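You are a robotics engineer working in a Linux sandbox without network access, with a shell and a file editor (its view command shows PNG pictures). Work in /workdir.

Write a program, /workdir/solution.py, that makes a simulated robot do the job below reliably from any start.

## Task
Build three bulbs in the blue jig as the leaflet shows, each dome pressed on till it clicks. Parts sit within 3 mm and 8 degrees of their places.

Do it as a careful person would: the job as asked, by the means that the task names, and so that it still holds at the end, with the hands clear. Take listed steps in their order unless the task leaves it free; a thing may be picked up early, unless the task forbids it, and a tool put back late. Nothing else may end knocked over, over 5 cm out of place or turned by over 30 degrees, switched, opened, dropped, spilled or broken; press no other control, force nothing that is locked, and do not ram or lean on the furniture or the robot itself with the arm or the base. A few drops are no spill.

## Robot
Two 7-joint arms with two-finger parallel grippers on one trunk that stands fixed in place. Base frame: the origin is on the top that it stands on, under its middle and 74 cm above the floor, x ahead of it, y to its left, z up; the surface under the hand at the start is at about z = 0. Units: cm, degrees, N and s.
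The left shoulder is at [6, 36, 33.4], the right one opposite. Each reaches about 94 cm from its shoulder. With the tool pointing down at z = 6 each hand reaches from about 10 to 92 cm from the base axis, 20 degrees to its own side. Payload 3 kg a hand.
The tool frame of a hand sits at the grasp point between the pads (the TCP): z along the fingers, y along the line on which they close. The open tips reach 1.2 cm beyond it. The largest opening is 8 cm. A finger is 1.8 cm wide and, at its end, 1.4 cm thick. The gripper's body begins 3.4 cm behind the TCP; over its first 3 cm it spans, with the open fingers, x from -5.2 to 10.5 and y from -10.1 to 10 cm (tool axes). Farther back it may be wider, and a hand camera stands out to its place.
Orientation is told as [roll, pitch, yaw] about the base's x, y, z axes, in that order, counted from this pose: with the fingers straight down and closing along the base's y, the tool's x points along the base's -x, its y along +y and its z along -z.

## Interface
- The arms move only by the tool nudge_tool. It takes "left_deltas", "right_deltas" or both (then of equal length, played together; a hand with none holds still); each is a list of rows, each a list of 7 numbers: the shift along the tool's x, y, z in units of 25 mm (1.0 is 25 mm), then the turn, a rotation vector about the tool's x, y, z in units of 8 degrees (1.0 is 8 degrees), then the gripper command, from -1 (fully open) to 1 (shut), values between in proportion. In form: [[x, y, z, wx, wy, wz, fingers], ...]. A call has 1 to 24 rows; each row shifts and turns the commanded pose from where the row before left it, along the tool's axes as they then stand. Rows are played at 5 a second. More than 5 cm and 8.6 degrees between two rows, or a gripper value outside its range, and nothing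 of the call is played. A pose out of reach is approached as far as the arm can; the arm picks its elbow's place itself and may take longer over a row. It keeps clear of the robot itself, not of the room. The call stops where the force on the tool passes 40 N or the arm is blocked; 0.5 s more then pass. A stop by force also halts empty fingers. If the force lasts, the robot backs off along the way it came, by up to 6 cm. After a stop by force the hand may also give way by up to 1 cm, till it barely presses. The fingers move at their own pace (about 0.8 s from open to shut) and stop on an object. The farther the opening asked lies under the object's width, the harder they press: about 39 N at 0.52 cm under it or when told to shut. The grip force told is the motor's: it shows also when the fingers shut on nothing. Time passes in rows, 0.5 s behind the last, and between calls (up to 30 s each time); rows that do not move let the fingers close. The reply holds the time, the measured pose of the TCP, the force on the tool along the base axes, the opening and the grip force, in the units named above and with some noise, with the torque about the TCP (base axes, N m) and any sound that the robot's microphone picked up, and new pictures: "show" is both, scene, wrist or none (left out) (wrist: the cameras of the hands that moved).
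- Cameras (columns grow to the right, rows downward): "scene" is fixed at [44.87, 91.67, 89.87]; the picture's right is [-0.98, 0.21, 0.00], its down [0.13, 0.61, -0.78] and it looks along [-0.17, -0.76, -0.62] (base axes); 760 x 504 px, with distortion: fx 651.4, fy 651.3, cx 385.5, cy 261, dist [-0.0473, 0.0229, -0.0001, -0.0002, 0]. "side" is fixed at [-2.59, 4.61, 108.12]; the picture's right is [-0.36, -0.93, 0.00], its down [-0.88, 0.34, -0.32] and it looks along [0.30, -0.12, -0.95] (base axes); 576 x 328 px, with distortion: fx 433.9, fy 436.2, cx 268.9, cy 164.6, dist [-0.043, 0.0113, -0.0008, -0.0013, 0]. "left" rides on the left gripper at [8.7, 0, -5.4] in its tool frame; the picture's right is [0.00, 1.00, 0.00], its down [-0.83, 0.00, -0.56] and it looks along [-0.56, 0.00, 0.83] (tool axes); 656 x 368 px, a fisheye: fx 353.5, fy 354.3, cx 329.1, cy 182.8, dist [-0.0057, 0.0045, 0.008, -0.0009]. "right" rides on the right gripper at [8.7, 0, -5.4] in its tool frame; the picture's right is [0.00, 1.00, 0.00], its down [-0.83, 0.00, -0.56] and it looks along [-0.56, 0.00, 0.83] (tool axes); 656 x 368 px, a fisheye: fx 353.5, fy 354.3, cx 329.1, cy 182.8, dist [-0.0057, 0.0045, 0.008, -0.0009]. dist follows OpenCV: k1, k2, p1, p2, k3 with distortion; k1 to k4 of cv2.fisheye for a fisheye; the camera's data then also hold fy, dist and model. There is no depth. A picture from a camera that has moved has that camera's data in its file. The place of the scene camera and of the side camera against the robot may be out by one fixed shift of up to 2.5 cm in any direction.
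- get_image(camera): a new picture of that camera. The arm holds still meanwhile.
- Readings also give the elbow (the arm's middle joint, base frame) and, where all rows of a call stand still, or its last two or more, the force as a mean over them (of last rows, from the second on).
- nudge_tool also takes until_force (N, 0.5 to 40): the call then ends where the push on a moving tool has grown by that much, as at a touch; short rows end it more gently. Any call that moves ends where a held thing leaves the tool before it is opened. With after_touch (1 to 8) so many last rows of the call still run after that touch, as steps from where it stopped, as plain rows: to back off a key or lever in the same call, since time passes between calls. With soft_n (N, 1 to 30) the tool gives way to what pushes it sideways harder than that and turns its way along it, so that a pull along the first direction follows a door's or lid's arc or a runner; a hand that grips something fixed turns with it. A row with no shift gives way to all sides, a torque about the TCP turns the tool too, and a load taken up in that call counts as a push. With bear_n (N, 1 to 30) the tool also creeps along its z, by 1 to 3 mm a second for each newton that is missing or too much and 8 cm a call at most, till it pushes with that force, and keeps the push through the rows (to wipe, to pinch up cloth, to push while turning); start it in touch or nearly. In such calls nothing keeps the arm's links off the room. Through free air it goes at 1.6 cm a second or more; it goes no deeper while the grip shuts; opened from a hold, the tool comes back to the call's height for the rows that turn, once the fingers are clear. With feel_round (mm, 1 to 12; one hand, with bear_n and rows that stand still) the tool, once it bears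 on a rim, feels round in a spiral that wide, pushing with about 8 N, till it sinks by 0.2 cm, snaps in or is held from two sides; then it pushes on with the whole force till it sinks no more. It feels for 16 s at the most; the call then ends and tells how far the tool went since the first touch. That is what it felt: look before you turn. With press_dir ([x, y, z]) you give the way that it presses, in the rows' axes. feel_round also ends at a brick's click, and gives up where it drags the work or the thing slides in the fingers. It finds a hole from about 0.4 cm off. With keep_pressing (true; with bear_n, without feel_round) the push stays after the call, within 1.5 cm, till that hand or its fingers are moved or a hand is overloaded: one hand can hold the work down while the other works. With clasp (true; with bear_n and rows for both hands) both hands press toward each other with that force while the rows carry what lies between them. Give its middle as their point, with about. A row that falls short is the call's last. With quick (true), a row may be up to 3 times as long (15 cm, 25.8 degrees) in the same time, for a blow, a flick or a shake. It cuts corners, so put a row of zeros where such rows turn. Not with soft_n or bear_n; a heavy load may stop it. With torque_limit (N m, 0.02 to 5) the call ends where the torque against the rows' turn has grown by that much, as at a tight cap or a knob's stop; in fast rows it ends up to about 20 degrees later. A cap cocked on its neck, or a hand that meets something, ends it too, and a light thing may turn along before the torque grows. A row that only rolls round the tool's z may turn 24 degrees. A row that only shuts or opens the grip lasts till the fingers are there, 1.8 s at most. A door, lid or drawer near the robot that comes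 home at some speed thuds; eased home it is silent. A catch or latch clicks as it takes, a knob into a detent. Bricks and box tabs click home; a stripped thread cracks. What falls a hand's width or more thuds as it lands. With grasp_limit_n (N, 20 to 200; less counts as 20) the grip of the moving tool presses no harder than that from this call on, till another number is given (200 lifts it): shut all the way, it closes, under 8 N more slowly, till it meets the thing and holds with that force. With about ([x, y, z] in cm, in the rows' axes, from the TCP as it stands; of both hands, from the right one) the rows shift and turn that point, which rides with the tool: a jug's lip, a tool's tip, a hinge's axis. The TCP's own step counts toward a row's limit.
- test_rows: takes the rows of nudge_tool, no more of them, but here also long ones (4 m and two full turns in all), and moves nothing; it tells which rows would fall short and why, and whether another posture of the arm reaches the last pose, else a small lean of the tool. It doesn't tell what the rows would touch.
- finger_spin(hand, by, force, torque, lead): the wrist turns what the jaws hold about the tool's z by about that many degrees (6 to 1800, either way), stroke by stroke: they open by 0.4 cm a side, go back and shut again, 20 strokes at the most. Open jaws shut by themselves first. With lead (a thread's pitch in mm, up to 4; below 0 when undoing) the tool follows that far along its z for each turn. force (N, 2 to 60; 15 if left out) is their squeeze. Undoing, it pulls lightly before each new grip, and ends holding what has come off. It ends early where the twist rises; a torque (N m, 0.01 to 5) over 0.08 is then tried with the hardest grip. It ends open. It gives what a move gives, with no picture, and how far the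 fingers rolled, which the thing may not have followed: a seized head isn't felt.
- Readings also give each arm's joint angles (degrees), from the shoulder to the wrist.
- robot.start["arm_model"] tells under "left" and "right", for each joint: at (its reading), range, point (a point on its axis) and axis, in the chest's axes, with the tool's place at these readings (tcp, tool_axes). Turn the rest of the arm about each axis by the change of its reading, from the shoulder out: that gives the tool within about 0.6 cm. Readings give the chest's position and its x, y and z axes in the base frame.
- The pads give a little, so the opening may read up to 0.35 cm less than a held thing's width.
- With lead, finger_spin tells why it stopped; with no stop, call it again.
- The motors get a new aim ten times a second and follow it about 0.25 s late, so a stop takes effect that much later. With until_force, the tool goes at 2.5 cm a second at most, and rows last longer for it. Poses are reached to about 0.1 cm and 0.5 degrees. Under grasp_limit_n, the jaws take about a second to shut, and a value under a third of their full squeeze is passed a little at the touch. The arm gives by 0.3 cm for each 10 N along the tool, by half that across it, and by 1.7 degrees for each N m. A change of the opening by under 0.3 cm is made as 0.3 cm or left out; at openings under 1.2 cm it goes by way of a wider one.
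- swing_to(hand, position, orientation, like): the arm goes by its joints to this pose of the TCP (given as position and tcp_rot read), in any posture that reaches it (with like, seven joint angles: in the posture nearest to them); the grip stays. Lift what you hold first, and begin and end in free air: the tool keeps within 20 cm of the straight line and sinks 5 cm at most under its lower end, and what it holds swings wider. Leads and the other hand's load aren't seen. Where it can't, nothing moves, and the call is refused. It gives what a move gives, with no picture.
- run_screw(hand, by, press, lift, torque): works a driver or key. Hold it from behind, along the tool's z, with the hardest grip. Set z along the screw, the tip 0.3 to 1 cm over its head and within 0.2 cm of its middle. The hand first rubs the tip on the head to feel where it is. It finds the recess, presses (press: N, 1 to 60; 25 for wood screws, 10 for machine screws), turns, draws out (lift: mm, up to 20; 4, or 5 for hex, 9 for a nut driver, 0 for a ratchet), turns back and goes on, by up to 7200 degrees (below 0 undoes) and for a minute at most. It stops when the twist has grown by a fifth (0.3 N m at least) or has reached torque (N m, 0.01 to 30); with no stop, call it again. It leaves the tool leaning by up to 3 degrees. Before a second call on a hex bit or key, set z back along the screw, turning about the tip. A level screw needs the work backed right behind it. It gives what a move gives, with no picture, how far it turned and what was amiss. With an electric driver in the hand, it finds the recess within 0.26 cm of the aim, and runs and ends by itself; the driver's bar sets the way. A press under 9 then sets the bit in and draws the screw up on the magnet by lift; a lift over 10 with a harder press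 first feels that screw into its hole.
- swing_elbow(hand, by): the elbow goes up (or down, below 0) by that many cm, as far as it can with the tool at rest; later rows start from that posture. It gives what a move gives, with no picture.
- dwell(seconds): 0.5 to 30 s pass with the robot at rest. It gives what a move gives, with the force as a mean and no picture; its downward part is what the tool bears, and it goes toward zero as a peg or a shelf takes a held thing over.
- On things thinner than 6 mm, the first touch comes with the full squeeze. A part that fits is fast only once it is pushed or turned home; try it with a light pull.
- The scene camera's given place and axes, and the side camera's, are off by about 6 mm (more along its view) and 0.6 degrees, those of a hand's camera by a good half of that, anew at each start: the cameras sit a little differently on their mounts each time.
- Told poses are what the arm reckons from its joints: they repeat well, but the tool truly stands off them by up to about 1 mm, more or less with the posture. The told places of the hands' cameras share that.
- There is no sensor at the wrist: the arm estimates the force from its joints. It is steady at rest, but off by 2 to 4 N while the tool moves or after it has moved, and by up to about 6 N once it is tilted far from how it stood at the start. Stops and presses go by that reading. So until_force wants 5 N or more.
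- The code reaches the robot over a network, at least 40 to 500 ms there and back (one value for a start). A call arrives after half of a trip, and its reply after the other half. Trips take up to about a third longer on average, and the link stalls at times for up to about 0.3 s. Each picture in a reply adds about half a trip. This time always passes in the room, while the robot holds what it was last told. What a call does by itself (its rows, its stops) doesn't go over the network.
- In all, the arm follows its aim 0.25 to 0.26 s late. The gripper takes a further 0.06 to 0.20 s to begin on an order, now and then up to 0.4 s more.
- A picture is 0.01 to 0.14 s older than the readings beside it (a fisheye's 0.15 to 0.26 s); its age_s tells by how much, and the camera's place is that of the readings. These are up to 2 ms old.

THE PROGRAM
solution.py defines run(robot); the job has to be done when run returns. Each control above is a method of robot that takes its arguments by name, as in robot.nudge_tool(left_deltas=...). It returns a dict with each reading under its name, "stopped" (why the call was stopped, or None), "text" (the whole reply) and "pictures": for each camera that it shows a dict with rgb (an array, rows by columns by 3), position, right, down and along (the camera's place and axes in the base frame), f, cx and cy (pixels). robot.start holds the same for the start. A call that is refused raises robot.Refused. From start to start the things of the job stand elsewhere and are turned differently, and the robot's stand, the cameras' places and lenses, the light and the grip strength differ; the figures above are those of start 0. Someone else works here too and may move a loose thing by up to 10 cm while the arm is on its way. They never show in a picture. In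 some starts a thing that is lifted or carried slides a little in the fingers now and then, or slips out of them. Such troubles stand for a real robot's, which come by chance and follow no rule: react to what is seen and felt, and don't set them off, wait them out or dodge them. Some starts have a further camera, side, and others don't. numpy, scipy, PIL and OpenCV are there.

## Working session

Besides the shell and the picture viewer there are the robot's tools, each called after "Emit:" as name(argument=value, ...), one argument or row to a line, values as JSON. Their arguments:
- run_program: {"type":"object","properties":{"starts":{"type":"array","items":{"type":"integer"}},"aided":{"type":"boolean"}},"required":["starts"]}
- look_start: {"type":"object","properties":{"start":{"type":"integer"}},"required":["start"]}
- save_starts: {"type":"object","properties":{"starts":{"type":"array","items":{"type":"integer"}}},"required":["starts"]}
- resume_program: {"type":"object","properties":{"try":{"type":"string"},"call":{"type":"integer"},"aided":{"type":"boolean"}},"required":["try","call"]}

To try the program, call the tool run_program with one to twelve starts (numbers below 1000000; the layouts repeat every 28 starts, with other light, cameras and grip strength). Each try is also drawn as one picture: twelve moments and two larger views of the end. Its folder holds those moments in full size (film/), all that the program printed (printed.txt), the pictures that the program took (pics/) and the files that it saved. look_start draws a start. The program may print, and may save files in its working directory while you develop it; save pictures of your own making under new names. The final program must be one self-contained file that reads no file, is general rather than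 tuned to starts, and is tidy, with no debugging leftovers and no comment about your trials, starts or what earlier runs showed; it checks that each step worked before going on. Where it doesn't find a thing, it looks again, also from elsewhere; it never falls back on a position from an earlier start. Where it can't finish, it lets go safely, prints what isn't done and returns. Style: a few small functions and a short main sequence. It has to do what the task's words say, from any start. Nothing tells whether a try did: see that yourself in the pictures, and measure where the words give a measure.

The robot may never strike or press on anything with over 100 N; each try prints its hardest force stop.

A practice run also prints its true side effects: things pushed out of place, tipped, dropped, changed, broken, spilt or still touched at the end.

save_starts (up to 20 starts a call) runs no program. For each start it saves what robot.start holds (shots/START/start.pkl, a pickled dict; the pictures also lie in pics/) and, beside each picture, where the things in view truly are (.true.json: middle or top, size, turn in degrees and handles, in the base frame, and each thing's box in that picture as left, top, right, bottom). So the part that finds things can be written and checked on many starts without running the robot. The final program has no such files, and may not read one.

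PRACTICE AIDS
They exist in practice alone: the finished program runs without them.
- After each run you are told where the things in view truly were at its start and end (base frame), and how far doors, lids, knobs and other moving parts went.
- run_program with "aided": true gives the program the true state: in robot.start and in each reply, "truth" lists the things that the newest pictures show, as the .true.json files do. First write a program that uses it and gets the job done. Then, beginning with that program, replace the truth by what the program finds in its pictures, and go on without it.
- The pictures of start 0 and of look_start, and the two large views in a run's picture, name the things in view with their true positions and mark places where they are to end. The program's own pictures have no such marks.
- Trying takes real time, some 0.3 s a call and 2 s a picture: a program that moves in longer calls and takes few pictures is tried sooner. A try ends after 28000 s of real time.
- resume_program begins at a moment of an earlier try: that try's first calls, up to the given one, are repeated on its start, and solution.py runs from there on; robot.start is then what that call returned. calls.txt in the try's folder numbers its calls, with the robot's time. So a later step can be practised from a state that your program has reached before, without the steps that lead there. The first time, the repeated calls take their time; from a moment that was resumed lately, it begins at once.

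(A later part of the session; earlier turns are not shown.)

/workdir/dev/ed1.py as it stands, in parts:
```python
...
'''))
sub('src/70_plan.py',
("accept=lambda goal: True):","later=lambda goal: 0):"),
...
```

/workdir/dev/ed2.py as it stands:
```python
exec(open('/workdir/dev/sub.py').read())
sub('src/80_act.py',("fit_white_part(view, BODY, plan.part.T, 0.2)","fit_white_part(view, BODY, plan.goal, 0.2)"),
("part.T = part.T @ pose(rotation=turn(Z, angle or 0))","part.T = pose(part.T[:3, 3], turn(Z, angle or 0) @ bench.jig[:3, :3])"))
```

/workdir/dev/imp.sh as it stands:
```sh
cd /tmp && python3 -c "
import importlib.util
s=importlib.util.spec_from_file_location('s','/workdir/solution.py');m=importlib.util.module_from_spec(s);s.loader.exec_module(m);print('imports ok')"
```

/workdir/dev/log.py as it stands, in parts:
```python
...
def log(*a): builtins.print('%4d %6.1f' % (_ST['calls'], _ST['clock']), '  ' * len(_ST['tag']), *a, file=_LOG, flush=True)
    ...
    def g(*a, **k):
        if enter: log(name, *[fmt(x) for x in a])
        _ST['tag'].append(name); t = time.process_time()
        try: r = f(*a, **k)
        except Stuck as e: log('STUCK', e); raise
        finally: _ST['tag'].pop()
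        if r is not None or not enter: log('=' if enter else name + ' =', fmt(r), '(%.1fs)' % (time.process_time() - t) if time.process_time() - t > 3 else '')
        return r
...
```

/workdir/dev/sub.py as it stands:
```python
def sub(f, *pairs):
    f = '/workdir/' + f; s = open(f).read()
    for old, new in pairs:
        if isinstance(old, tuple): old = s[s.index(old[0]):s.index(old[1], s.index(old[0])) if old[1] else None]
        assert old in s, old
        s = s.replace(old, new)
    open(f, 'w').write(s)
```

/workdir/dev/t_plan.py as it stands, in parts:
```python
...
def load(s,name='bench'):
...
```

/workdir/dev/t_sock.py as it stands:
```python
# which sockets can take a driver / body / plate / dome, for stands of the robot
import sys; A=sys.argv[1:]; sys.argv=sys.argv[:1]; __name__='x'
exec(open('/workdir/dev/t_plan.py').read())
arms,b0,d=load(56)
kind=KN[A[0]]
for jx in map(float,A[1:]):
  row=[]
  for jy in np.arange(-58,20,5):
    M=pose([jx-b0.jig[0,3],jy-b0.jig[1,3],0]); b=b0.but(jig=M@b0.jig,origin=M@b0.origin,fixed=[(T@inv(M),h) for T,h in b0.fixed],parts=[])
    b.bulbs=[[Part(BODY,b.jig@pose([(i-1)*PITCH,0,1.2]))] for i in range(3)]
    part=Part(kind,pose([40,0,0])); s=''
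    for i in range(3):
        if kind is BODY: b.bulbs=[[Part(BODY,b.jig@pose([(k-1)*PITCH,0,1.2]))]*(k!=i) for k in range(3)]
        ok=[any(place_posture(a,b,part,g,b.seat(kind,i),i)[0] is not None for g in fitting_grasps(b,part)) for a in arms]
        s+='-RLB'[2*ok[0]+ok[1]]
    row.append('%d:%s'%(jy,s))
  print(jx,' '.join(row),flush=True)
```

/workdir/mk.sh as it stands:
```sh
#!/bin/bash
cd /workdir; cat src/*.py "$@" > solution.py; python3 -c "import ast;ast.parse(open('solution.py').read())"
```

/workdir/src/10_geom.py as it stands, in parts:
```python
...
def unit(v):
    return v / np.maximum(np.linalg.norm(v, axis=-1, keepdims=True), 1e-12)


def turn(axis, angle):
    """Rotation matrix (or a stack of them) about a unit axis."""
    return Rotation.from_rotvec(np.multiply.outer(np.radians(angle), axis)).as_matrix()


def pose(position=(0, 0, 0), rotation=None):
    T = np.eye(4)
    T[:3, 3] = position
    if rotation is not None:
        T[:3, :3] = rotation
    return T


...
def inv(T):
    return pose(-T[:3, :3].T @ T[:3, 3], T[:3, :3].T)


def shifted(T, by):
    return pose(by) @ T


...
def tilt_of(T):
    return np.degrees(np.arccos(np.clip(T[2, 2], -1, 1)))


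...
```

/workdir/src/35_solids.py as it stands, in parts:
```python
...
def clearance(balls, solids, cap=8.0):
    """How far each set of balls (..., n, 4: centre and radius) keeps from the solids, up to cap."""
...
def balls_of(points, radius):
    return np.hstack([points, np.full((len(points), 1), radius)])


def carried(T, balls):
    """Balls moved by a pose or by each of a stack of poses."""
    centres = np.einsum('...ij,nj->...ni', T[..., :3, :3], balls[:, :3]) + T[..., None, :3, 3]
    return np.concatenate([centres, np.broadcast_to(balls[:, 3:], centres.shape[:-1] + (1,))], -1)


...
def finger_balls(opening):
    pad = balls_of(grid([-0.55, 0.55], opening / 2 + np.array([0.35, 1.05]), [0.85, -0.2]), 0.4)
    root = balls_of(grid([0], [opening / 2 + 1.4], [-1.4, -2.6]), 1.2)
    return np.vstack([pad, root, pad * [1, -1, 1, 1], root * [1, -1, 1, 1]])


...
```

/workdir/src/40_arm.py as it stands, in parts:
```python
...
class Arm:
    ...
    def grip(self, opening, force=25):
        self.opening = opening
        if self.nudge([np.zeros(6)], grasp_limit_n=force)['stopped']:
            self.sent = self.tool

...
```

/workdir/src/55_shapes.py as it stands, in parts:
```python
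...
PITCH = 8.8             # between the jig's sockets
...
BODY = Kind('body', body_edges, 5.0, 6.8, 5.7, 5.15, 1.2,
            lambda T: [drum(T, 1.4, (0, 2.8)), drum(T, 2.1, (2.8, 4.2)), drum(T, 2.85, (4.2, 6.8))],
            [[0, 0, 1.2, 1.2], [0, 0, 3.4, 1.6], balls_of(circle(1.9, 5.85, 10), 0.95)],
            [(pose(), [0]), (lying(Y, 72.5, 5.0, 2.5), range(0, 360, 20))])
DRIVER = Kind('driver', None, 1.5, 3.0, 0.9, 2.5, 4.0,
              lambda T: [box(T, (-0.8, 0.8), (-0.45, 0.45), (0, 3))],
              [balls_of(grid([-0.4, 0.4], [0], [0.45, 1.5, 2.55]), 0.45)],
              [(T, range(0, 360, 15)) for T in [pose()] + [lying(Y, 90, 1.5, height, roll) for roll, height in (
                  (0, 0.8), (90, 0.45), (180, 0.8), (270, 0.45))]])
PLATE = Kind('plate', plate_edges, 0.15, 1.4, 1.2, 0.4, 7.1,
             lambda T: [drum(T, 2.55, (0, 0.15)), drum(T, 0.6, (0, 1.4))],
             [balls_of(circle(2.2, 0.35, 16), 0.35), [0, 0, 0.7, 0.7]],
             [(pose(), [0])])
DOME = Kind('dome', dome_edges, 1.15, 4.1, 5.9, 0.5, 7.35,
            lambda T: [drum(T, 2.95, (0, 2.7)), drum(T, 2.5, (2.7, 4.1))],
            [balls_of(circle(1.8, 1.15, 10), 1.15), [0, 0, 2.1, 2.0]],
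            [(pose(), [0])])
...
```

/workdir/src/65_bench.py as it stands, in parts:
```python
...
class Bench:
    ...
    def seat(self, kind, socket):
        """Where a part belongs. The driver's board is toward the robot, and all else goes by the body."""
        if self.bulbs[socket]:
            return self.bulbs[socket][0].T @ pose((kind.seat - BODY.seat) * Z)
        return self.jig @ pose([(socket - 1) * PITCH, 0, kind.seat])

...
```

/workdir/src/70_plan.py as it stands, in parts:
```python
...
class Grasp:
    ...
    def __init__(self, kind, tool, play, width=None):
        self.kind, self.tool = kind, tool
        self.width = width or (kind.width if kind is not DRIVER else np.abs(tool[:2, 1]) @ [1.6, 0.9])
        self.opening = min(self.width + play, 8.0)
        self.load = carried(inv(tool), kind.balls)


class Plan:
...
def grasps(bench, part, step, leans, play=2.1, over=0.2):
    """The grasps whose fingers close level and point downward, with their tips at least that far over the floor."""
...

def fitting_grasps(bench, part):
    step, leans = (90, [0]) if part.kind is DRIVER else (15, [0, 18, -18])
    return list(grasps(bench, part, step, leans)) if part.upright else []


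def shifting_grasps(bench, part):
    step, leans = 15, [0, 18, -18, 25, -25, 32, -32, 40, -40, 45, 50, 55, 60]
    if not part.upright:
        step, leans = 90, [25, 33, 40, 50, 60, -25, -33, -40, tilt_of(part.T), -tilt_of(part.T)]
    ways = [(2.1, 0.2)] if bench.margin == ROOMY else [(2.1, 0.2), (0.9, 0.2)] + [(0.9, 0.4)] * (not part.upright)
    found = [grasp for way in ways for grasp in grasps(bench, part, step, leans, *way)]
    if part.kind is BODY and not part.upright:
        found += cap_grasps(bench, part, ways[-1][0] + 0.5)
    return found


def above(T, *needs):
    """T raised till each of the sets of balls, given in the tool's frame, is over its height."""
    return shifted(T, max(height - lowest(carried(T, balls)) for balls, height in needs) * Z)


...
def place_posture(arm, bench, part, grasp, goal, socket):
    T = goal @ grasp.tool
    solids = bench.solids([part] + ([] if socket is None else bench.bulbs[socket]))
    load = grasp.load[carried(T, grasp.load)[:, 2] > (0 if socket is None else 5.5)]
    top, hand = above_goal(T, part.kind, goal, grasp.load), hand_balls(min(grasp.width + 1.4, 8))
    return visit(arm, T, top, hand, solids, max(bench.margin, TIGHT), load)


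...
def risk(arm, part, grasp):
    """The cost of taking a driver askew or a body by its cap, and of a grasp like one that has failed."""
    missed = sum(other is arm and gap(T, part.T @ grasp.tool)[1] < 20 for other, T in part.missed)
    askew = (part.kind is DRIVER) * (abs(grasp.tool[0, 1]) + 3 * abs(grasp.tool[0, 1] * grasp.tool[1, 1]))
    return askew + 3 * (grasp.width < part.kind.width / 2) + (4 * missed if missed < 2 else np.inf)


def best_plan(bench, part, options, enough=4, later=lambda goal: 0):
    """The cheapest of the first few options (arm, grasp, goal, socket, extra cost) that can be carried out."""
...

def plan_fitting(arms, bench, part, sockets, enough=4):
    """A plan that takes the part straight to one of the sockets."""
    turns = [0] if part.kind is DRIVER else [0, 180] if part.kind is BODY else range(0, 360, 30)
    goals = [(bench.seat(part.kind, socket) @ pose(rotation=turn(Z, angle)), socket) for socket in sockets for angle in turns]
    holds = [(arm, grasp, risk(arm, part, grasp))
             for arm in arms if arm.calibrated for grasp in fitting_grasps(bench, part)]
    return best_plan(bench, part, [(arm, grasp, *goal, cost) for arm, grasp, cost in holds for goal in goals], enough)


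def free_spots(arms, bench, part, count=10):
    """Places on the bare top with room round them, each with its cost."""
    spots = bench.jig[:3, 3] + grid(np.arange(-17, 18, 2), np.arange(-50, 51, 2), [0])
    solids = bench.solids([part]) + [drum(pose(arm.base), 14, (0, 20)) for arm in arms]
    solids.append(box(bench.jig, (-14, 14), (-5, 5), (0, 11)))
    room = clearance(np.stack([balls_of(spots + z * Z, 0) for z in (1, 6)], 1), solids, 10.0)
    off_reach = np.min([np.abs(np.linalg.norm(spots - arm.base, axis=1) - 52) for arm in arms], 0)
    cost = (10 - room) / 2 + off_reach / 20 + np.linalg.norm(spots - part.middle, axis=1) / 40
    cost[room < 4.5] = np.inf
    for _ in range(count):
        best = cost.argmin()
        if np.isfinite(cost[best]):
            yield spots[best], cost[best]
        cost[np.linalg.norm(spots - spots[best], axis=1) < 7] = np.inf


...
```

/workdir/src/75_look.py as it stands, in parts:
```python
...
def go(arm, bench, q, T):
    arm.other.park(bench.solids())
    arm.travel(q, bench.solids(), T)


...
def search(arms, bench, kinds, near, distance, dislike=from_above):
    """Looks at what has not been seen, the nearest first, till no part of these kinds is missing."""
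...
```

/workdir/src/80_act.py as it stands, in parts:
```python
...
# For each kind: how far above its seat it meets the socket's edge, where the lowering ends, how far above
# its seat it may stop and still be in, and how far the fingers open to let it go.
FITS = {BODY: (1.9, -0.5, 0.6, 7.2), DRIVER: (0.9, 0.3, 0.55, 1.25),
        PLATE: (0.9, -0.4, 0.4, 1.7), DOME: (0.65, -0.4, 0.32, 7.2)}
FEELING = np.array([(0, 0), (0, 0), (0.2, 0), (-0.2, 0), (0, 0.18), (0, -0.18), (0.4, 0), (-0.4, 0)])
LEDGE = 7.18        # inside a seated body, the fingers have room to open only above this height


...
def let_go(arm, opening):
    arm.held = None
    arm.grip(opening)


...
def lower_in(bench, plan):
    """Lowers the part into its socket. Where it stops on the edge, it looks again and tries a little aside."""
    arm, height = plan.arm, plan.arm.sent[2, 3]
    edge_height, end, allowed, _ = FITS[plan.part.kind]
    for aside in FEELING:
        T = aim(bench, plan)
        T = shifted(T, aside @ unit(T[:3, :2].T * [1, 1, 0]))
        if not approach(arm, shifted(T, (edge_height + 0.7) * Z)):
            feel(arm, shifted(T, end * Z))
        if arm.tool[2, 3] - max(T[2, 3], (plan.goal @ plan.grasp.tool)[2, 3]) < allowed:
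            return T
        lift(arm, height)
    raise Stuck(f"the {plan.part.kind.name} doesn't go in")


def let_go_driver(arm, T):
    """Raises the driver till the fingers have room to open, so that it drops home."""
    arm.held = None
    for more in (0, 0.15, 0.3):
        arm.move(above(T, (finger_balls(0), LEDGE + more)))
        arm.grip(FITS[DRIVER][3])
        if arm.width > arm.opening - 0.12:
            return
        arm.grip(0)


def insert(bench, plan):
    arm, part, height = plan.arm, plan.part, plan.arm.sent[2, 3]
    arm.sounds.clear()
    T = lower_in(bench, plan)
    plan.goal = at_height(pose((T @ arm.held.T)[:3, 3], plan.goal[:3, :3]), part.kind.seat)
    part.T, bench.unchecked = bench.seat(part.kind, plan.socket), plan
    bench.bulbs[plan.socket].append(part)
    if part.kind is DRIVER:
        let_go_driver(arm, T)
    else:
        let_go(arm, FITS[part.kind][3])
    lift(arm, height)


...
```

```bash
cd /workdir && cat > /tmp/e.py <<'EOF'
exec(open('/workdir/dev/sub.py').read())
sub('src/70_plan.py',
(('def fitting_grasps(bench, part):','def shifting_grasps'),
'''def fitting_grasps(arms, bench, part):
    """The hand leans with a driver only if the jig stands so near an arm's base that it may have to."""
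    if not part.upright:
        return []
    if part.kind is not DRIVER:
        return list(grasps(bench, part, 15, [0, 10, -10, 18, -18]))
    cramped = clearance(carried(bench.jig, balls_of(np.outer([-1, 0, 1], PITCH * X), 0)), arms[0].keep_out, 20.0) < 11.5
    return list(grasps(bench, part, 90, [0, 18, -18, 25, -25, 32, -32] if cramped else [0]))


'''),
('''    holds = [(arm, grasp, risk(arm, part, grasp))
             for arm in arms if arm.calibrated for grasp in fitting_grasps(bench, part)]
''','''    holds = [(arm, grasp, risk(arm, part, grasp) + (part.kind is DRIVER) * (180 - tilt_of(grasp.tool)) / 6)
             for arm in arms if arm.calibrated for grasp in fitting_grasps(arms, bench, part)]
'''))
sub('src/80_act.py',
('''# its seat it may stop and still be in, and how far the fingers open to let it go.
FITS = {BODY: (1.9, -0.5, 0.6, 7.2), DRIVER: (0.9, 0.3, 0.55, 1.25),
        PLATE: (0.9, -0.4, 0.4, 1.7), DOME: (0.65, -0.4, 0.32, 7.2)}''',
'''# its seat it may stop and still be in, and by how much the fingers open to let it go.
FITS = {BODY: (1.9, -0.5, 0.6, 1.55), DRIVER: (0.9, 0.3, 0.6, 0.35),
        PLATE: (0.9, -0.4, 0.4, 0.6), DOME: (0.65, -0.4, 0.32, 1.6)}'''),
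('def let_go_driver(arm, T):','def let_go_driver(arm, T, opening):'),
('        arm.grip(FITS[DRIVER][3])\n','        arm.grip(opening)\n'),
('''    if part.kind is DRIVER:
        let_go_driver(arm, T)
    else:
        let_go(arm, FITS[part.kind][3])
''','''    opening = max(arm.width + FITS[part.kind][3], 1.25)
    if part.kind is DRIVER:
        let_go_driver(arm, T, opening)
    else:
        let_go(arm, opening)
'''))
EOF
python3 /tmp/e.py && sed -i 's/fitting_grasps(b,part)/fitting_grasps(arms,b,part)/' dev/t_sock.py && grep -n "fitting_grasps" src/*.py dev/*.py
cat > dev/x_force.py <<'EOF'

# ==== dev: force driver grasps (wide / leaned), stop after the drivers
_fg = fitting_grasps
_mode = {'n': 0}
def fitting_grasps(arms, bench, part):
    if part.kind is not DRIVER or not part.upright or not _mode.get('on'): return _fg(arms, bench, part)
    k = (sum(len(b) > 1 for b in bench.bulbs) + int(abs(bench.jig[1, 3]))) % 4
    lean, wide = [(0, 1), (18, 0), (32, 0), (25, 1)][k]
    return [g for g in grasps(bench, part, 90, [lean, -lean] if lean else [0]) if (g.width > 1.2) == bool(wide)]
_fa2 = fit_all
def fit_all(arms, bench, kind):
    if kind in (PLATE, DOME): return
    _mode['on'] = kind is DRIVER
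    _fa2(arms, bench, kind)
EOF
./mk.sh dev/log.py && bash dev/imp.sh && (time python3 dev/t_sock.py driver 24.2) 2>&1 | tail -5
```

```text
src/70_plan.py:48:def fitting_grasps(arms, bench, part):
src/70_plan.py:157:             for arm in arms if arm.calibrated for grasp in fitting_grasps(arms, bench, part)]
dev/t_sock.py:14:        ok=[any(place_posture(a,b,part,g,b.seat(kind,i),i)[0] is not None for g in fitting_grasps(arms,b,part)) for a in arms]
imports ok
24.2 -58:RRR -53:RRR -48:RRR -43:LRR -38:BLR -33:BBR -28:BBL -23:BBB -18:BBB -13:BBB -8:BBB -3:BBL 2:BBB 7:BBB 12:BRB 17:BBB

real	0m3.973s
user	0m3.947s
sys	0m0.091s
```

```bash
cd /workdir && ./mk.sh dev/log.py dev/x_force.py && bash dev/imp.sh && cat dev/brief.py | head -40; cat dev/odd.py | head -30
```

```text
imports ok
"""One line per pick: what happened. usage: brief.py RUNPREFIX [start...]"""
import glob, sys, re
import numpy as np
for run in sorted(glob.glob(f'/workdir/runs/{sys.argv[1]}_*')):
    if len(sys.argv) > 2 and run.split('start')[1] not in sys.argv[2:]: continue
    print('==', run[14:]); cur = ''
    for l in open(run + '/log.txt'):
        m = re.match(r'\s*(\d+)\s+([\d.]+)\s+(.*)', l)
        if not m: print(l.rstrip()[:150]); continue
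        n, t, s = m.groups(); s = re.sub(r'\s+', ' ', s).replace('[ ', '[').replace(' ]', ']')
        vec = lambda key: ' '.join('%.0f' % (100 * float(x)) for x in re.search(key + r' \[([^\]]*)\]', s).group(1).split())
        if s.startswith('pick'):
            print(cur) if cur else 0
            g = re.search(r'<plan (\w+) <(\w+) \[([^\]]*)\].*cost([\d.]+) sock(\w+)', s); p = np.array(g[3].split(), float)
            cur = f'{n} {g[1][0]} {g[2]} ({p[0]:.0f},{p[1]:.0f}) s{g[5][0]} c{g[4]}'
        elif s.startswith('SEAT'): cur += ' REL[' + vec('REL') + ']' + ('?' if not np.array(vec('shift').split(), float).any() else '')
        elif s.startswith('HELD'): cur += ' ' + s.split()[2]
        elif s.startswith('!'): cur += ' !' + (s.split('foot ')[1] if 'foot' in s else 'z' + s.split(']')[0].split()[-1]) + ''.join(' ' + w.upper() for w in ('snap', 'thud', 'left the', 'blocked', 'passed') if w in s)
        elif s.startswith('press'): cur += ' p' + s.split()[2]
        elif s.startswith('pocket_turn'): cur += ' t' + s.split()[2].split('.')[0]
        elif s.startswith('REFUSED'): cur += 'R' if cur.endswith('R') else ' R'
        elif s.startswith('STUCK'): cur += '' if cur.endswith(s[6:50] + '>') else ' <' + s[6:50] + '>'
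        elif s.startswith('REFIT'): cur += ' REFIT-NO' * ('False' in s)
        elif s.startswith('real'): cur += f'\nend {t}s ' + re.sub(r'\.\d+', '', s)
        elif s.split()[0] in ('search', 'put_aside', 'recover', 'NO', 'NOTE', 'drag'): cur += ' ' + (s[5:] if s.startswith('NOTE') else s.split()[0])
    print(cur)
"""Only the picks where something unusual happened. usage: odd.py RUN"""
import subprocess, sys, re
out = subprocess.run(['python3', '/workdir/dev/brief.py', *sys.argv[1:]], capture_output=True, text=True).stdout
head = ''
for l in out.splitlines():
    if l.startswith('=='): head = l[3:]; shifts = 0; continue
    shifts += ' sN ' in l
    rel = [abs(int(x)) for m in re.findall(r'REL\[([^\]]*)\]', l) for x in m.split()[:2] if x != 'nan']
    odd = '<' in l or 'drag' in l or 'recover' in l or len(re.findall('REL', l)) > 1 or max(rel, default=0) > 16 or 'THUD' in l or 'NOTE' in l or 'plan' in l or '?' in l or re.search(r' m0\.[0-4]', l) or re.search(r' t-?[4-9]( |$)', l[l.find('!'):][:14] if '!' in l else '') or 'Error' in l
    if odd and not l.startswith('end'): print(head[-3:], l[:230])
    if l.startswith('end'): print(head[-3:], l.split()[1], 'shifts', shifts)
```

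Emit:
run_program(
  starts=[175,176,177,178,201,182],
  aided=true,
)

```text
start 175: the program ran to its end; ended at 2026 s after 1143 calls; force stops 0; side effects: bulb body is still touched; picture: runs/027_start175/film.png
truly, at the start (base frame, cm): bulb body middle [23.7, 14.7, 3.4], turned -107.0 degrees; bulb driver middle [42.9, 47.9, 1.5], turned -132.0 degrees; diode plate middle [35.4, -14.6, 0.7], turned 128.0 degrees; bulb body middle [36.6, 17.9, 3.4], turned 59.0 degrees; bulb driver middle [37.3, 9.4, 1.5], turned 29.0 degrees; diode plate middle [24.5, -25.4, 0.7], turned 106.0 degrees; bulb body middle [14.7, 25.2, 3.4], turned -92.0 degrees; bulb driver middle [45.2, 35.9, 1.5], turned 89.0 degrees; diode plate middle [12.3, 1.4, 0.7], turned 116.0 degrees; opal dome middle [22.6, -37.9, 2.1], turned -84.0 degrees; opal dome middle [42.9, -33.1, 2.1], turned -142.0 degrees; opal dome middle [37.8, -1.6, 2.1], turned -107.0 degrees; leaflet middle [58.2, -3.2, 13.3], turned -100.0 degrees
truly, at the end (base frame, cm): bulb body middle [29.2, 6.9, 4.6], turned -90.0 degrees; bulb driver middle [29.3, 15.9, 2.7], turned -90.0 degrees; diode plate middle [34.2, -17.0, 0.7], turned 101.0 degrees; bulb body middle [34.7, -33.8, 8.7], turned -89.0 degrees; bulb driver middle [29.2, -1.8, 5.5], turned -91.0 degrees; diode plate middle [24.5, -25.4, 0.7], turned 106.0 degrees; bulb body middle [29.2, -1.8, 4.6], turned -91.0 degrees; bulb driver middle [35.0, -33.4, 9.4], turned 91.0 degrees; diode plate middle [12.3, 1.4, 0.7], turned 116.0 degrees; opal dome middle [22.6, -37.9, 2.1], turned -84.0 degrees; opal dome middle [42.9, -33.1, 2.1], turned -142.0 degrees; opal dome middle [16.2, -13.0, 2.1], turned 43.0 degrees; leaflet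 middle [58.2, -3.2, 13.3], turned -100.0 degrees

start 176: the program ran to its end; ended at 1164 s after 711 calls; force stops 1, the hardest at 40 N; side effects: bulb body is still touched; bulb body is still touched; picture: runs/027_start176/film.png
truly, at the start (base frame, cm): bulb body middle [11.4, -6.8, 3.4], turned -177.0 degrees; bulb driver middle [40.7, -5.0, 1.5], turned -128.0 degrees; diode plate middle [21.5, -44.2, 0.7], turned 109.0 degrees; bulb body middle [42.8, -42.1, 3.4], turned 116.0 degrees; bulb driver middle [16.5, -51.2, 1.5], turned -131.0 degrees; diode plate middle [7.0, -69.2, 0.7], turned -125.0 degrees; bulb body middle [44.3, -21.6, 3.4], turned -138.0 degrees; bulb driver middle [13.3, -27.1, 1.5], turned -2.0 degrees; diode plate middle [7.2, -52.9, 0.7], turned -146.0 degrees; opal dome middle [38.6, -31.0, 2.1], turned -112.0 degrees; opal dome middle [40.7, -68.9, 2.1], turned -124.0 degrees; opal dome middle [50.8, -73.6, 2.1], turned 20.0 degrees; leaflet middle [61.2, -41.7, 13.3], turned -89.0 degrees
truly, at the end (base frame, cm): bulb body middle [29.2, -43.0, 4.6], turned 91.0 degrees; bulb driver middle [16.1, 93.3, 51.5], turned -9.0 degrees; diode plate middle [32.2, -81.1, 0.7], turned 170.0 degrees; bulb body middle [16.1, 93.8, 50.7], turned 171.0 degrees; bulb driver middle [12.3, -87.1, 1.5], turned -45.0 degrees; diode plate middle [7.0, -69.2, 0.7], turned -125.0 degrees; bulb body middle [16.3, -93.6, 50.6], turned -171.0 degrees; bulb driver middle [16.2, -93.2, 51.4], turned -171.0 degrees; diode plate middle [7.2, -52.9, 0.7], turned -146.0 degrees; opal dome middle [38.6, -31.0, 2.1], turned -112.0 degrees; opal dome middle [40.7, -68.9, 2.1], turned -124.0 degrees; opal dome middle [50.8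, -73.6, 2.1], turned 20.0 degrees
Not finished, as a driver could not be fitted: socket 1 lacks its driver, plate, dome; socket 2 lacks its driver, plate, dome; socket 3 lacks its driver, plate, dome.

start 177: the program ran to its end; ended at 1061 s after 556 calls; force stops 0; side effects: bulb body is still touched; picture: runs/027_start177/film.png
truly, at the start (base frame, cm): bulb body middle [44.8, 7.6, 3.4], turned -104.0 degrees; bulb driver middle [35.0, 30.8, 1.5], turned 151.0 degrees; diode plate middle [41.4, -22.7, 0.7], turned -106.0 degrees; bulb body middle [40.0, -7.8, 3.4], turned -98.0 degrees; bulb driver middle [32.1, 25.5, 2.1], turned -4.0 degrees; diode plate middle [26.3, -35.4, 0.7], turned -1.0 degrees; bulb body middle [15.3, 4.9, 3.4], turned 31.0 degrees; bulb driver middle [25.8, 35.0, 1.5], turned 11.0 degrees; diode plate middle [36.0, -63.6, 0.7], turned -83.0 degrees; opal dome middle [14.2, -9.3, 2.1], turned -154.0 degrees; opal dome middle [9.6, -20.4, 2.1], turned 157.0 degrees; opal dome middle [41.6, -40.6, 2.1], turned 143.0 degrees; leaflet middle [60.9, -7.6, 13.3], turned -90.0 degrees
truly, at the end (base frame, cm): bulb body middle [29.2, -21.8, 4.6], turned 90.0 degrees; bulb driver middle [29.2, -21.8, 5.5], turned -90.0 degrees; diode plate middle [46.1, -53.0, 0.7], turned -136.0 degrees; bulb body middle [16.1, 93.6, 50.7], turned -11.0 degrees; bulb driver middle [29.3, -4.2, 5.5], turned -90.0 degrees; diode plate middle [12.2, 13.0, 0.7], turned -32.0 degrees; bulb body middle [29.2, -4.2, 4.6], turned 90.0 degrees; bulb driver middle [16.1, 93.2, 51.4], turned -11.0 degrees; diode plate middle [36.0, -63.6, 0.7], turned -83.0 degrees; opal dome middle [14.2, -9.3, 2.1], turned -154.0 degrees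; opal dome middle [9.6, -20.4, 2.1], turned 157.0 degrees; opal dome middle [41.6, -40.6, 2.1], turned 143.0 degrees
Not finished, as no driver can be brought into the jig: socket 1 lacks its plate, dome; socket 2 lacks its driver, plate, dome; socket 3 lacks its plate, dome.

start 178: the program ran to its end; ended at 533 s after 301 calls; force stops 0; side effects: none; picture: runs/027_start178/film.png
truly, at the start (base frame, cm): bulb body middle [17.5, -10.2, 3.4], turned 3.0 degrees; bulb driver middle [43.6, 5.7, 1.5], turned 56.0 degrees; diode plate middle [22.8, -19.0, 0.7], turned -47.0 degrees; bulb body middle [27.0, 21.1, 4.0], turned -87.0 degrees; bulb driver middle [32.7, 21.7, 2.1], turned -117.0 degrees; diode plate middle [12.4, -18.3, 0.7], turned 171.0 degrees; bulb body middle [49.6, 16.2, 3.4], turned 165.0 degrees; bulb driver middle [17.9, -4.0, 1.5], turned 155.0 degrees; diode plate middle [16.4, -43.7, 0.7], turned 109.0 degrees; opal dome middle [3.7, -20.5, 2.1], turned 165.0 degrees; opal dome middle [39.5, -26.5, 2.1], turned -164.0 degrees; opal dome middle [45.1, -42.0, 2.1], turned 44.0 degrees; leaflet middle [58.9, -13.2, 13.3], turned -90.0 degrees; scrap tray middle [32.2, 46.0, 1.5], turned -90.0 degrees
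truly, at the end (base frame, cm): bulb body middle [29.2, -13.0, 4.6], turned 90.0 degrees; bulb driver middle [29.2, -13.0, 5.5], turned -90.0 degrees; diode plate middle [22.8, -19.0, 0.7], turned -47.0 degrees; bulb body middle [29.2, -4.2, 4.6], turned -89.0 degrees; bulb driver middle [29.2, -4.2, 5.5], turned -90.0 degrees; diode plate middle [12.4, -18.3, 0.7], turned 171.0 degrees; bulb body middle [29.2, -21.8, 4.6], turned 90.0 degrees; bulb driver middle [29.2, -21.7, 5.5], turned -90.0 degrees; diode plate middle [16.4, -43.7, 0.7], turned 109.0 degrees; opal dome middle [3.7, -20.5, 2.1], turned 165.0 degrees; opal dome middle [39.5, -26.5, 2.1], turned -164.0 degrees; opal dome middle [45.1, -42.0, 2.1], turned 44.0 degrees

start 201: the program ran to its end; ended at 1557 s after 807 calls; force stops 0; side effects: bulb body is still touched; picture: runs/027_start201/film.png
truly, at the start (base frame, cm): bulb body middle [33.1, 26.3, 3.4], turned -43.0 degrees; bulb driver middle [31.0, -3.7, 1.5], turned -27.0 degrees; diode plate middle [46.0, -52.9, 0.7], turned 176.0 degrees; bulb body middle [8.0, -14.3, 3.4], turned 58.0 degrees; bulb driver middle [19.1, 22.4, 2.1], turned 50.0 degrees; diode plate middle [36.4, -51.3, 0.7], turned 94.0 degrees; bulb body middle [2.2, 17.5, 3.4], turned -175.0 degrees; bulb driver middle [35.8, -1.0, 1.5], turned 153.0 degrees; diode plate middle [5.3, -23.0, 0.7], turned 170.0 degrees; opal dome middle [38.6, -25.4, 2.1], turned 163.0 degrees; opal dome middle [36.1, -34.8, 2.1], turned -164.0 degrees; opal dome middle [19.0, -57.9, 2.1], turned 136.0 degrees; leaflet middle [56.3, -16.3, 13.3], turned -91.0 degrees
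truly, at the end (base frame, cm): bulb body middle [24.2, -9.2, 4.6], turned -90.0 degrees; bulb driver middle [24.2, -26.8, 5.5], turned -90.0 degrees; diode plate middle [46.0, -52.9, 0.7], turned 176.0 degrees; bulb body middle [16.4, 93.5, 50.7], turned 171.0 degrees; bulb driver middle [16.3, 93.2, 51.5], turned -9.0 degrees; diode plate middle [36.4, -51.3, 0.7], turned 94.0 degrees; bulb body middle [24.2, -26.8, 4.6], turned -90.0 degrees; bulb driver middle [24.2, -9.2, 5.5], turned -90.0 degrees; diode plate middle [5.3, -23.0, 0.7], turned 170.0 degrees; opal dome middle [30.1, -15.6, 2.1], turned 172.0 degrees; opal dome middle [41.2, -68.0, 2.1], turned 76.0 degrees; opal dome middle [19.0, -57.9, 2.1], turned 136.0 degrees
Not finished, as a driver could not be fitted: socket 1 lacks its plate, dome; socket 2 lacks its driver, plate, dome; socket 3 lacks its plate, dome.

start 182: the simulator could not run this start; take another
```

```bash
cd /workdir; for s in 175 176 177 178 201; do echo == $s; grep -n "===== driver" -A400 runs/027_start$s/log.txt | grep -E " insert <|!|STUCK|press" | head -14 | sed -E 's/^[0-9]+- *//; s/<driver[^>]*> cost[0-9.]+//; s/ +/ /g' | cut -c1-120; done
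```

```text
== 175
199 349.5 ! row 5 F by as much [29.34 -1.92 8.49] w 0.0 
200 351.0 press = -0.00 
223 395.9 ! row 5 F by as muc [29.56 15.86 8.24] w 1.53 foot 4.65
229 404.4 ! row 5 F by as muc [29.47 15.72 8.25] w 1.53 foot 4.66
235 412.6 ! row 5 F by as muc [29.32 15.73 8.29] w 1.53 foot 4.70
241 421.0 ! row 5 F by as muc [29.59 15.7 8.26] w 1.53 foot 4.66
247 429.3 ! row 5 F by as muc [29.57 15.88 8.23] w 1.53 foot 4.64
253 437.7 ! row 5 F by as muc [29.5 15.66 8.25] w 1.53 foot 4.65
259 446.1 ! row 5 F by as muc [29.16 15.65 8.29] w 1.53 foot 4.69
265 454.1 ! row 4 F by as muc [29.92 15.88 8.63] w 1.53 foot 5.06
266 455.6 STUCK the driver doesn't go in
274 466.9 ! row 7 F by as muc [14.63 13.18 3.65] w 1.53 foot 0.08
294 496.1 ! row 5 F by as muc [29.44 15.91 8.26] w 1.53 foot 4.69
300 504.3 ! row 5 F by as muc [29.34 15.67 8.3 ] w 1.53 foot 4.72
== 176
275 538.0 ! row 5 F by as muc [ 29.51 -51.87 8.28] w 1.51 foot 4.72
281 546.0 ! row 5 F by as muc [ 29.56 -51.77 8.22] w 1.51 foot 4.66
287 554.2 ! row 5 F by as muc [ 29.37 -51.85 8.25] w 1.51 foot 4.69
293 562.1 ! row 5 F by as muc [ 29.63 -51.83 8.22] w 1.51 foot 4.66
299 570.1 ! row 5 F by as muc [ 29.59 -51.71 8.18] w 1.51 foot 4.62
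305 578.1 ! row 5 F by as muc [ 29.63 -51.86 8.17] w 1.51 foot 4.61
310 584.3 ! row 5 F by as muc [ 29.12 -51.83 10.11] w 1.51 foot 6.55
316 591.9 ! row 5 F by as muc [ 29.79 -51.81 8.32] w 1.51 foot 4.76
317 593.4 STUCK the driver doesn't go in
325 603.3 ! row 3 F by as muc [ 20.44 -77.26 6.99] w 1.51 foot 3.42
330 613.6 STUCK the driver is gone
360 668.0 ! row 5 F by as much [ 29.47 -34.33 8.23] w 1.51 foot 4.65
366 676.0 ! row 5 F by as much [ 29.2 -34.26 8.27] w 1.51 foot 4.69
372 684.1 ! row 5 F by as much [ 29.53 -34.25 8.25] w 1.51 foot 4.68
== 177
188 362.0 ! row 5 F by as much [29.26 -3.58 8.4 ] w 0.0 
189 363.6 press = -0.02 
214 406.8 ! row 5 F by as much [ 29.3 -21.85 8.48] w 0.0 
215 408.4 press = -0.01 
238 461.1 ! row 8 F by as muc [46.16 28.97 3.66] w 1.64 foot -0.04
261 505.1 ! row 5 F by as much [ 29.5 -13.05 8.25] w 1.52 foot 4.66
267 514.4 ! row 5 F by as much [ 29.55 -13.14 8.25] w 1.52 foot 4.65
273 523.6 ! row 5 F by as much [ 29.29 -13.1 8.27] w 1.52 foot 4.67
279 532.7 ! row 5 F by as much [ 29.58 -13.12 8.24] w 1.52 foot 4.64
285 542.0 ! row 5 F by as much [ 29.61 -13.11 8.23] w 1.52 foot 4.63
291 551.1 ! row 5 F by as much [ 29.53 -13.19 8.24] w 1.52 foot 4.64
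296 558.3 ! row 5 F by as much [ 29.18 -13.23 9.98] w 1.52 foot 6.38
301 565.2 ! row 5 F by as much [ 29.87 -13.22 10.19] w 1.52 foot 6.59
302 566.6 STUCK the driver doesn't go in
== 178
159 291.2 ! row 5 F by as much [29.25 -4.23 8.3 ] w 1.51 foot 4.62
165 300.0 ! row 5 F by as much [29.29 -4.25 8.31] w 1.51 foot 4.63
171 308.7 ! row 5 F by as much [29.35 -4.14 8.32] w 1.51 foot 4.63
177 317.6 ! row 5 F by as much [29.08 -4.19 8.38] w 1.51 foot 4.70
183 326.3 ! row 5 F by as much [29.28 -4.4 8.42] w 1.51 foot 4.73
189 335.1 ! row 5 F by as much [29.11 -4.11 8.34] w 1.51 foot 4.64
195 343.6 ! row 5 F by as much [29.61 -4.12 8.74] w 1.51 foot 5.05
201 352.1 ! row 4 F by as much [28.77 -4.18 8.71] w 1.51 foot 5.03
202 353.7 STUCK the driver doesn't go in
211 368.8 ! row 7 F by as much [46.21 19.19 3.72] w 1.51 foot -0.04
234 411.3 ! row 5 F by as muc [29.34 -4.07 8.32] w 1.51 foot 4.56
241 422.1 ! row 5 F by as muc [29.37 -4.2 8.17] w 0.0 
242 423.7 press = -0.03 
270 477.4 ! row 5 F by as much [ 29.1 -22.28 8.36] w 0.0 
== 201
330 636.7 ! row 5 F by as much [24.33 -8.94 8.39] w 0.0 
331 638.2 press = -0.03 
349 667.9 ! row 7 F by as much [41.15 14. 3.68] w 1.51 foot 0.00
376 708.2 ! row 5 F by as much [ 24.34 -27.01 8.48] w 0.0 
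377 709.6 press = -0.01 
399 756.8 ! row 8 F by as muc [40.98 14.02 3.1 ] w 1.54 foot -0.39
422 797.1 ! row 5 F by as much [ 24.49 -18.02 8.23] w 1.54 foot 4.70
428 804.8 ! row 5 F by as much [ 24.39 -17.8 8.55] w 1.54 foot 5.01
434 812.5 ! row 5 F by as much [ 24.31 -18.05 8.51] w 1.54 foot 4.98
440 819.9 ! row 4 F by as much [ 24.86 -17.96 8.71] w 1.54 foot 5.19
446 827.8 ! row 5 F by as much [ 24.6 -17.93 8.28] w 1.51 foot 4.76
452 835.8 ! row 5 F by as much [ 24.46 -18. 8.2 ] w 1.51 foot 4.67
457 842.0 ! row 5 F by as much [ 24.05 -17.8 10.07] w 1.51 foot 6.56
463 849.6 ! row 5 F by as much [ 24.82 -17.98 8.17] w 1.51 foot 4.66
```

```bash
cd /workdir && cat > /tmp/a.py <<'EOF'
import re,glob,numpy as np
for run in sorted(glob.glob('/workdir/runs/027_*')):
    try: L=open(run+'/log.txt').read().split('===== driver')[1]
    except Exception: continue
    print(run[-3:]); out=[]
    for l in L.splitlines():
        s=re.sub(r'\s+',' ',l)
        if ' insert <' in s: out.append('%s g%s:'%(s.split()[0],re.search(r' g\[([^\]]*)\]',s)[1].replace('.','')))
        elif not out: continue
        elif ' ! ' in s and 'foot' in s and float(s.split('foot')[1])>3: out[-1]+=' '+s.split('foot ')[1].strip()
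        elif 'press =' in s: out[-1]+=' P'+s.split('=')[1]
        elif 'STUCK' in s and out[-1][-1]!='>': out[-1]+=' <'+s.split('STUCK')[1][:40]+'>'
        elif 'HELD' in s and out[-1].endswith(':'): out[-1]+=' '+s.split()[5]
    for o in out[:7]: print('  ',o[:150])
EOF
python3 /tmp/a.py
```

```text
175
   187 g 0 32 0: w0.83 P -0.00 
   218 g-20 20 88: w1.53 4.65 4.66 4.70 4.66 4.64 4.65 4.69 5.06 < the driver doesn't go in>
   289 g-20 20 88: w1.53 4.69 4.72 4.73 4.68 4.66 5.00 5.03 5.03 < the driver doesn't go in>
   363 g 20 20 -88: w1.53 4.63 4.65 4.70 4.66 4.66 4.60 6.44 6.54 < the driver doesn't go in> 3.40 < the driver is gone>
   439 g-20 20 88: w1.53 P -1.00  < the fingers have missed the driver>
176
   270 g-20 20 88: w1.51 4.72 4.66 4.69 4.66 4.62 4.61 6.55 4.76 < the driver doesn't go in> 3.42 < the driver is gone>
   349 g-20 20 88: w1.51 4.65 4.69 4.68 5.01 5.04 5.00 5.06 < the driver doesn't go in>
   421 g-20 20 88: w1.51 4.70 4.71 4.80 4.84 4.82 4.84 6.69 4.73 < the driver doesn't go in> 3.47 < the driver is gone>
177
   176 g 0 18 0: w0.82 P -0.02 
   202 g-50 0 173: w0.82 P -0.01 
   256 g-20 20 88: w1.52 4.66 4.65 4.67 4.64 4.63 4.64 6.38 6.59 < the driver doesn't go in> 3.37 < the driver is gone>
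178
   154 g -0 -0 -90: w1.51 4.62 4.63 4.63 4.70 4.73 4.64 5.05 5.03 < the driver doesn't go in>
   229 g -0 -0 -90: w1.51 4.56 P -0.03 
   258 g-28 0 178: w0.81 P -0.06 
   285 g 0 32 -0: w0.81 P -0.01 
182
   179 g-0 32 0: w0.83 P -0.02 
   205 g-20 20 88: w1.52 4.69 4.68 4.69 4.66 4.69 6.39 4.71 6.57 < the driver doesn't go in> 3.42 < the driver is gone>
   313 g 20 20 -88: w1.54 4.65 4.64 4.61 5.02 4.98 4.98 4.99 5.02 < the driver doesn't go in>
   385 g 20 20 -88: w1.52 4.67 4.65 4.64 4.81 5.03 4.98 5.05 5.05 < the driver doesn't go in>
   457 g 20 20 -88: w1.52 4.67 4.67 4.64 4.65 5.02 5.03 5.04 5.07 < the driver doesn't go in>
   529 g 20 20 -88: w1.54 4.63 4.62 4.59 P -0.05  < the driver is gone>
201
   318 g 0 18 -0: w0.84 P -0.03 
   364 g-50 0 173: w0.81 P -0.01 
   417 g-20 20 88: w1.54 4.70 5.01 4.98 5.19 4.76 4.67 6.56 4.66 < the driver doesn't go in> 3.46 < the driver is gone>
```

```bash
cd /workdir && cat > /tmp/e.py <<'EOF'
exec(open('/workdir/dev/sub.py').read())
sub('src/70_plan.py',
("list(grasps(bench, part, 90, [0, 18, -18, 25, -25, 32, -32] if cramped else [0]))","list(grasps(bench, part, 180, [0, 10, -10, 18, -18, 25, -25, 32, -32] if cramped else [0]))"))
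sub('src/80_act.py',("DRIVER: (0.9, 0.3, 0.6, 0.35)","DRIVER: (0.9, 0.3, 0.55, 0.35)"))
EOF
python3 /tmp/e.py && ./mk.sh dev/log.py && bash dev/imp.sh && for k in driver body plate dome; do python3 dev/t_sock.py $k 24.2 29.2; done; python3 - <<'EOF'
import json,glob
for i in range(28):
    t=json.load(open(glob.glob(f'/workdir/shots/{i}/**/*scene*.true.json',recursive=True)[0]))
    t=t['things'] if isinstance(t,dict) else t
    print(i,[ [round(x) for x in (q.get('centre') or q.get('middle'))[:2]] for q in t if 'jig' in q['name'] or 'leaflet' in q['name']],end='; ')
EOF
```

```text
imports ok
24.2 -58:RRR -53:-RR -48:-RR -43:--R -38:L-R -33:B-- -28:BL- -23:BB- -18:BBB -13:BBB -8:BBB -3:BBL 2:BBB 7:BBB 12:BRB 17:BBB
29.2 -58:RRR -53:RRR -48:RRR -43:RRR -38:BRR -33:BRR -28:BBR -23:BBR -18:BBB -13:BBB -8:BBL -3:BBB 2:BBB 7:RBB 12:BBB 17:BRB
24.2 -58:RRR -53:RRR -48:RRR -43:BRR -38:BRR -33:BBR -28:BBB -23:BBB -18:BBB -13:BBB -8:BBB -3:BBB 2:BBB 7:BBB 12:BBB 17:BBB
29.2 -58:RRR -53:RRR -48:BRR -43:BRR -38:BBR -33:BBR -28:BBB -23:BBB -18:BBB -13:BBB -8:BBB -3:BBB 2:BBB 7:BBB 12:BBB 17:BBB
24.2 -58:RRR -53:RRR -48:RRR -43:BRR -38:BRR -33:BBR -28:BBB -23:BBB -18:BBB -13:BBB -8:BBB -3:BBB 2:BBB 7:BBB 12:BBB 17:BBB
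29.2 -58:RRR -53:RRR -48:BRR -43:BRR -38:BBR -33:BBB -28:BBB -23:BBB -18:BBB -13:BBB -8:BBB -3:BBB 2:BBB 7:BBB 12:BBB 17:BBB
24.2 -58:RRR -53:RRR -48:RRR -43:LRR -38:B-R -33:BBR -28:BBB -23:BBB -18:BBB -13:BBB -8:BBB -3:BBB 2:BBB 7:BBB 12:BBB 17:BBB
29.2 -58:RRR -53:RRR -48:BRR -43:BRR -38:BBR -33:BBR -28:BBB -23:BBB -18:BBB -13:BBB -8:BBB -3:BBB 2:BBB 7:BBB 12:BBB 17:BBB
0 [[60, -19]]; 1 [[60, -17]]; 2 [[60, 2]]; 3 [[62, -13]]; 4 [[56, 0]]; 5 [[56, -16]]; 6 [[61, -31]]; 7 [[58, -3]]; 8 []; 9 [[61, -8]]; 10 [[59, -13]]; 11 [[60, 33]]; 12 [[55, -18]]; 13 [[59, -32]]; 14 [[54, 4]]; 15 [[59, -25]]; 16 [[59, -42]]; 17 [[62, -9]]; 18 []; 19 [[58, -32]]; 20 [[60, -10]]; 21 [[57, 26]]; 22 [[61, -14]]; 23 [[62, -9]]; 24 [[59, 3]]; 25 [[60, -13]]; 26 [[54, -8], [60, 83]]; 27 [[60, -20], [60, 63]]; 
```

```bash
cd /workdir && head -20 src/10_geom.py && cat > /tmp/e.py <<'EOF'
exec(open('/workdir/dev/sub.py').read())
sub('src/70_plan.py',
(('def fitting_grasps(arms, bench, part):','def shifting_grasps'),''),
(('def plan_fitting(arms, bench, part, sockets, enough=4):','def free_spots'),
'''def driver_grasps(arms, bench, driver, socket):
    """A driver is put in with the hand upright and the fingers on its faces, as far as the arms have room for that."""
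    goal, leans = bench.seat(DRIVER, socket), [0, 10, -10, 18, -18, 25, -25, 32, -32]
    for way in ((180, [0]), (180, leans), (90, leans)):
        found = list(grasps(bench, driver, *way))
        if any(place_posture(arm, bench, driver, grasp, goal, socket)[0] is not None for arm in arms for grasp in found):
            return found
    return []


def plan_fitting(arms, bench, part, sockets, enough=4):
    """A plan that takes the part straight to one of the sockets."""
    if not part.upright:
        return None
    arms = [arm for arm in arms if arm.calibrated]
    turns = [0] if part.kind is DRIVER else [0, 180] if part.kind is BODY else range(0, 360, 30)
    all_round, options = list(grasps(bench, part, 15, [0, 10, -10, 18, -18, 25, -25])), []
    for socket in sockets:
        goals = [bench.seat(part.kind, socket) @ pose(rotation=turn(Z, angle)) for angle in turns]
        for arm, grasp in product(arms, driver_grasps(arms, bench, part, socket) if part.kind is DRIVER else all_round):
            cost = risk(arm, part, grasp)
            options += [(arm, grasp, goal, socket, cost) for goal in goals]
    return best_plan(bench, part, options, enough)


'''),
('''        self.load = carried(inv(tool), kind.balls)
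''','''        self.load = carried(inv(tool), kind.balls)
        self.by_edges = kind is DRIVER and self.width > 1.2
'''))
sub('src/80_act.py',
('''LEDGE = 7.18        # inside a seated body, the fingers have room to open only above this height
''','''# Inside a seated body, fingers on a driver's faces, or on its edges, have room to open only above these heights.
LEDGE, RIM_FOOT = 7.18, 7.5
'''),
('''        T = shifted(T, aside @ unit(T[:3, :2].T * [1, 1, 0]))
''','''        T = shifted(T, aside @ unit(T[:3, :2].T * [1, 1, 0]))
        if plan.grasp.by_edges:
            T = above(T, (finger_balls(0), RIM_FOOT - end))
'''),
('def let_go_driver(arm, T, opening):','def let_go_driver(arm, T, opening, height):'),
('LEDGE + more','height + more'),
('let_go_driver(arm, T, opening)\n','let_go_driver(arm, T, opening, RIM_FOOT if plan.grasp.by_edges else LEDGE)\n'))
EOF
python3 /tmp/e.py; grep -n "import" src/*.py
```

```text
from contextlib import suppress
from copy import copy
from itertools import islice

import cv2
import numpy as np
from scipy import ndimage
from scipy.optimize import least_squares
from scipy.sparse.csgraph import dijkstra
from scipy.spatial.transform import Rotation

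# ---------------------------------------------------------------- geometry (cm, degrees)

X, Y, Z = np.eye(3)
DOWN = np.diag([-1.0, 1.0, -1.0])


def unit(v):
    return v / np.maximum(np.linalg.norm(v, axis=-1, keepdims=True), 1e-12)

src/10_geom.py:1:from contextlib import suppress
src/10_geom.py:2:from copy import copy
src/10_geom.py:3:from itertools import islice
src/10_geom.py:5:import cv2
src/10_geom.py:6:import numpy as np
src/10_geom.py:7:from scipy import ndimage
src/10_geom.py:8:from scipy.optimize import least_squares
src/10_geom.py:9:from scipy.sparse.csgraph import dijkstra
src/10_geom.py:10:from scipy.spatial.transform import Rotation
```

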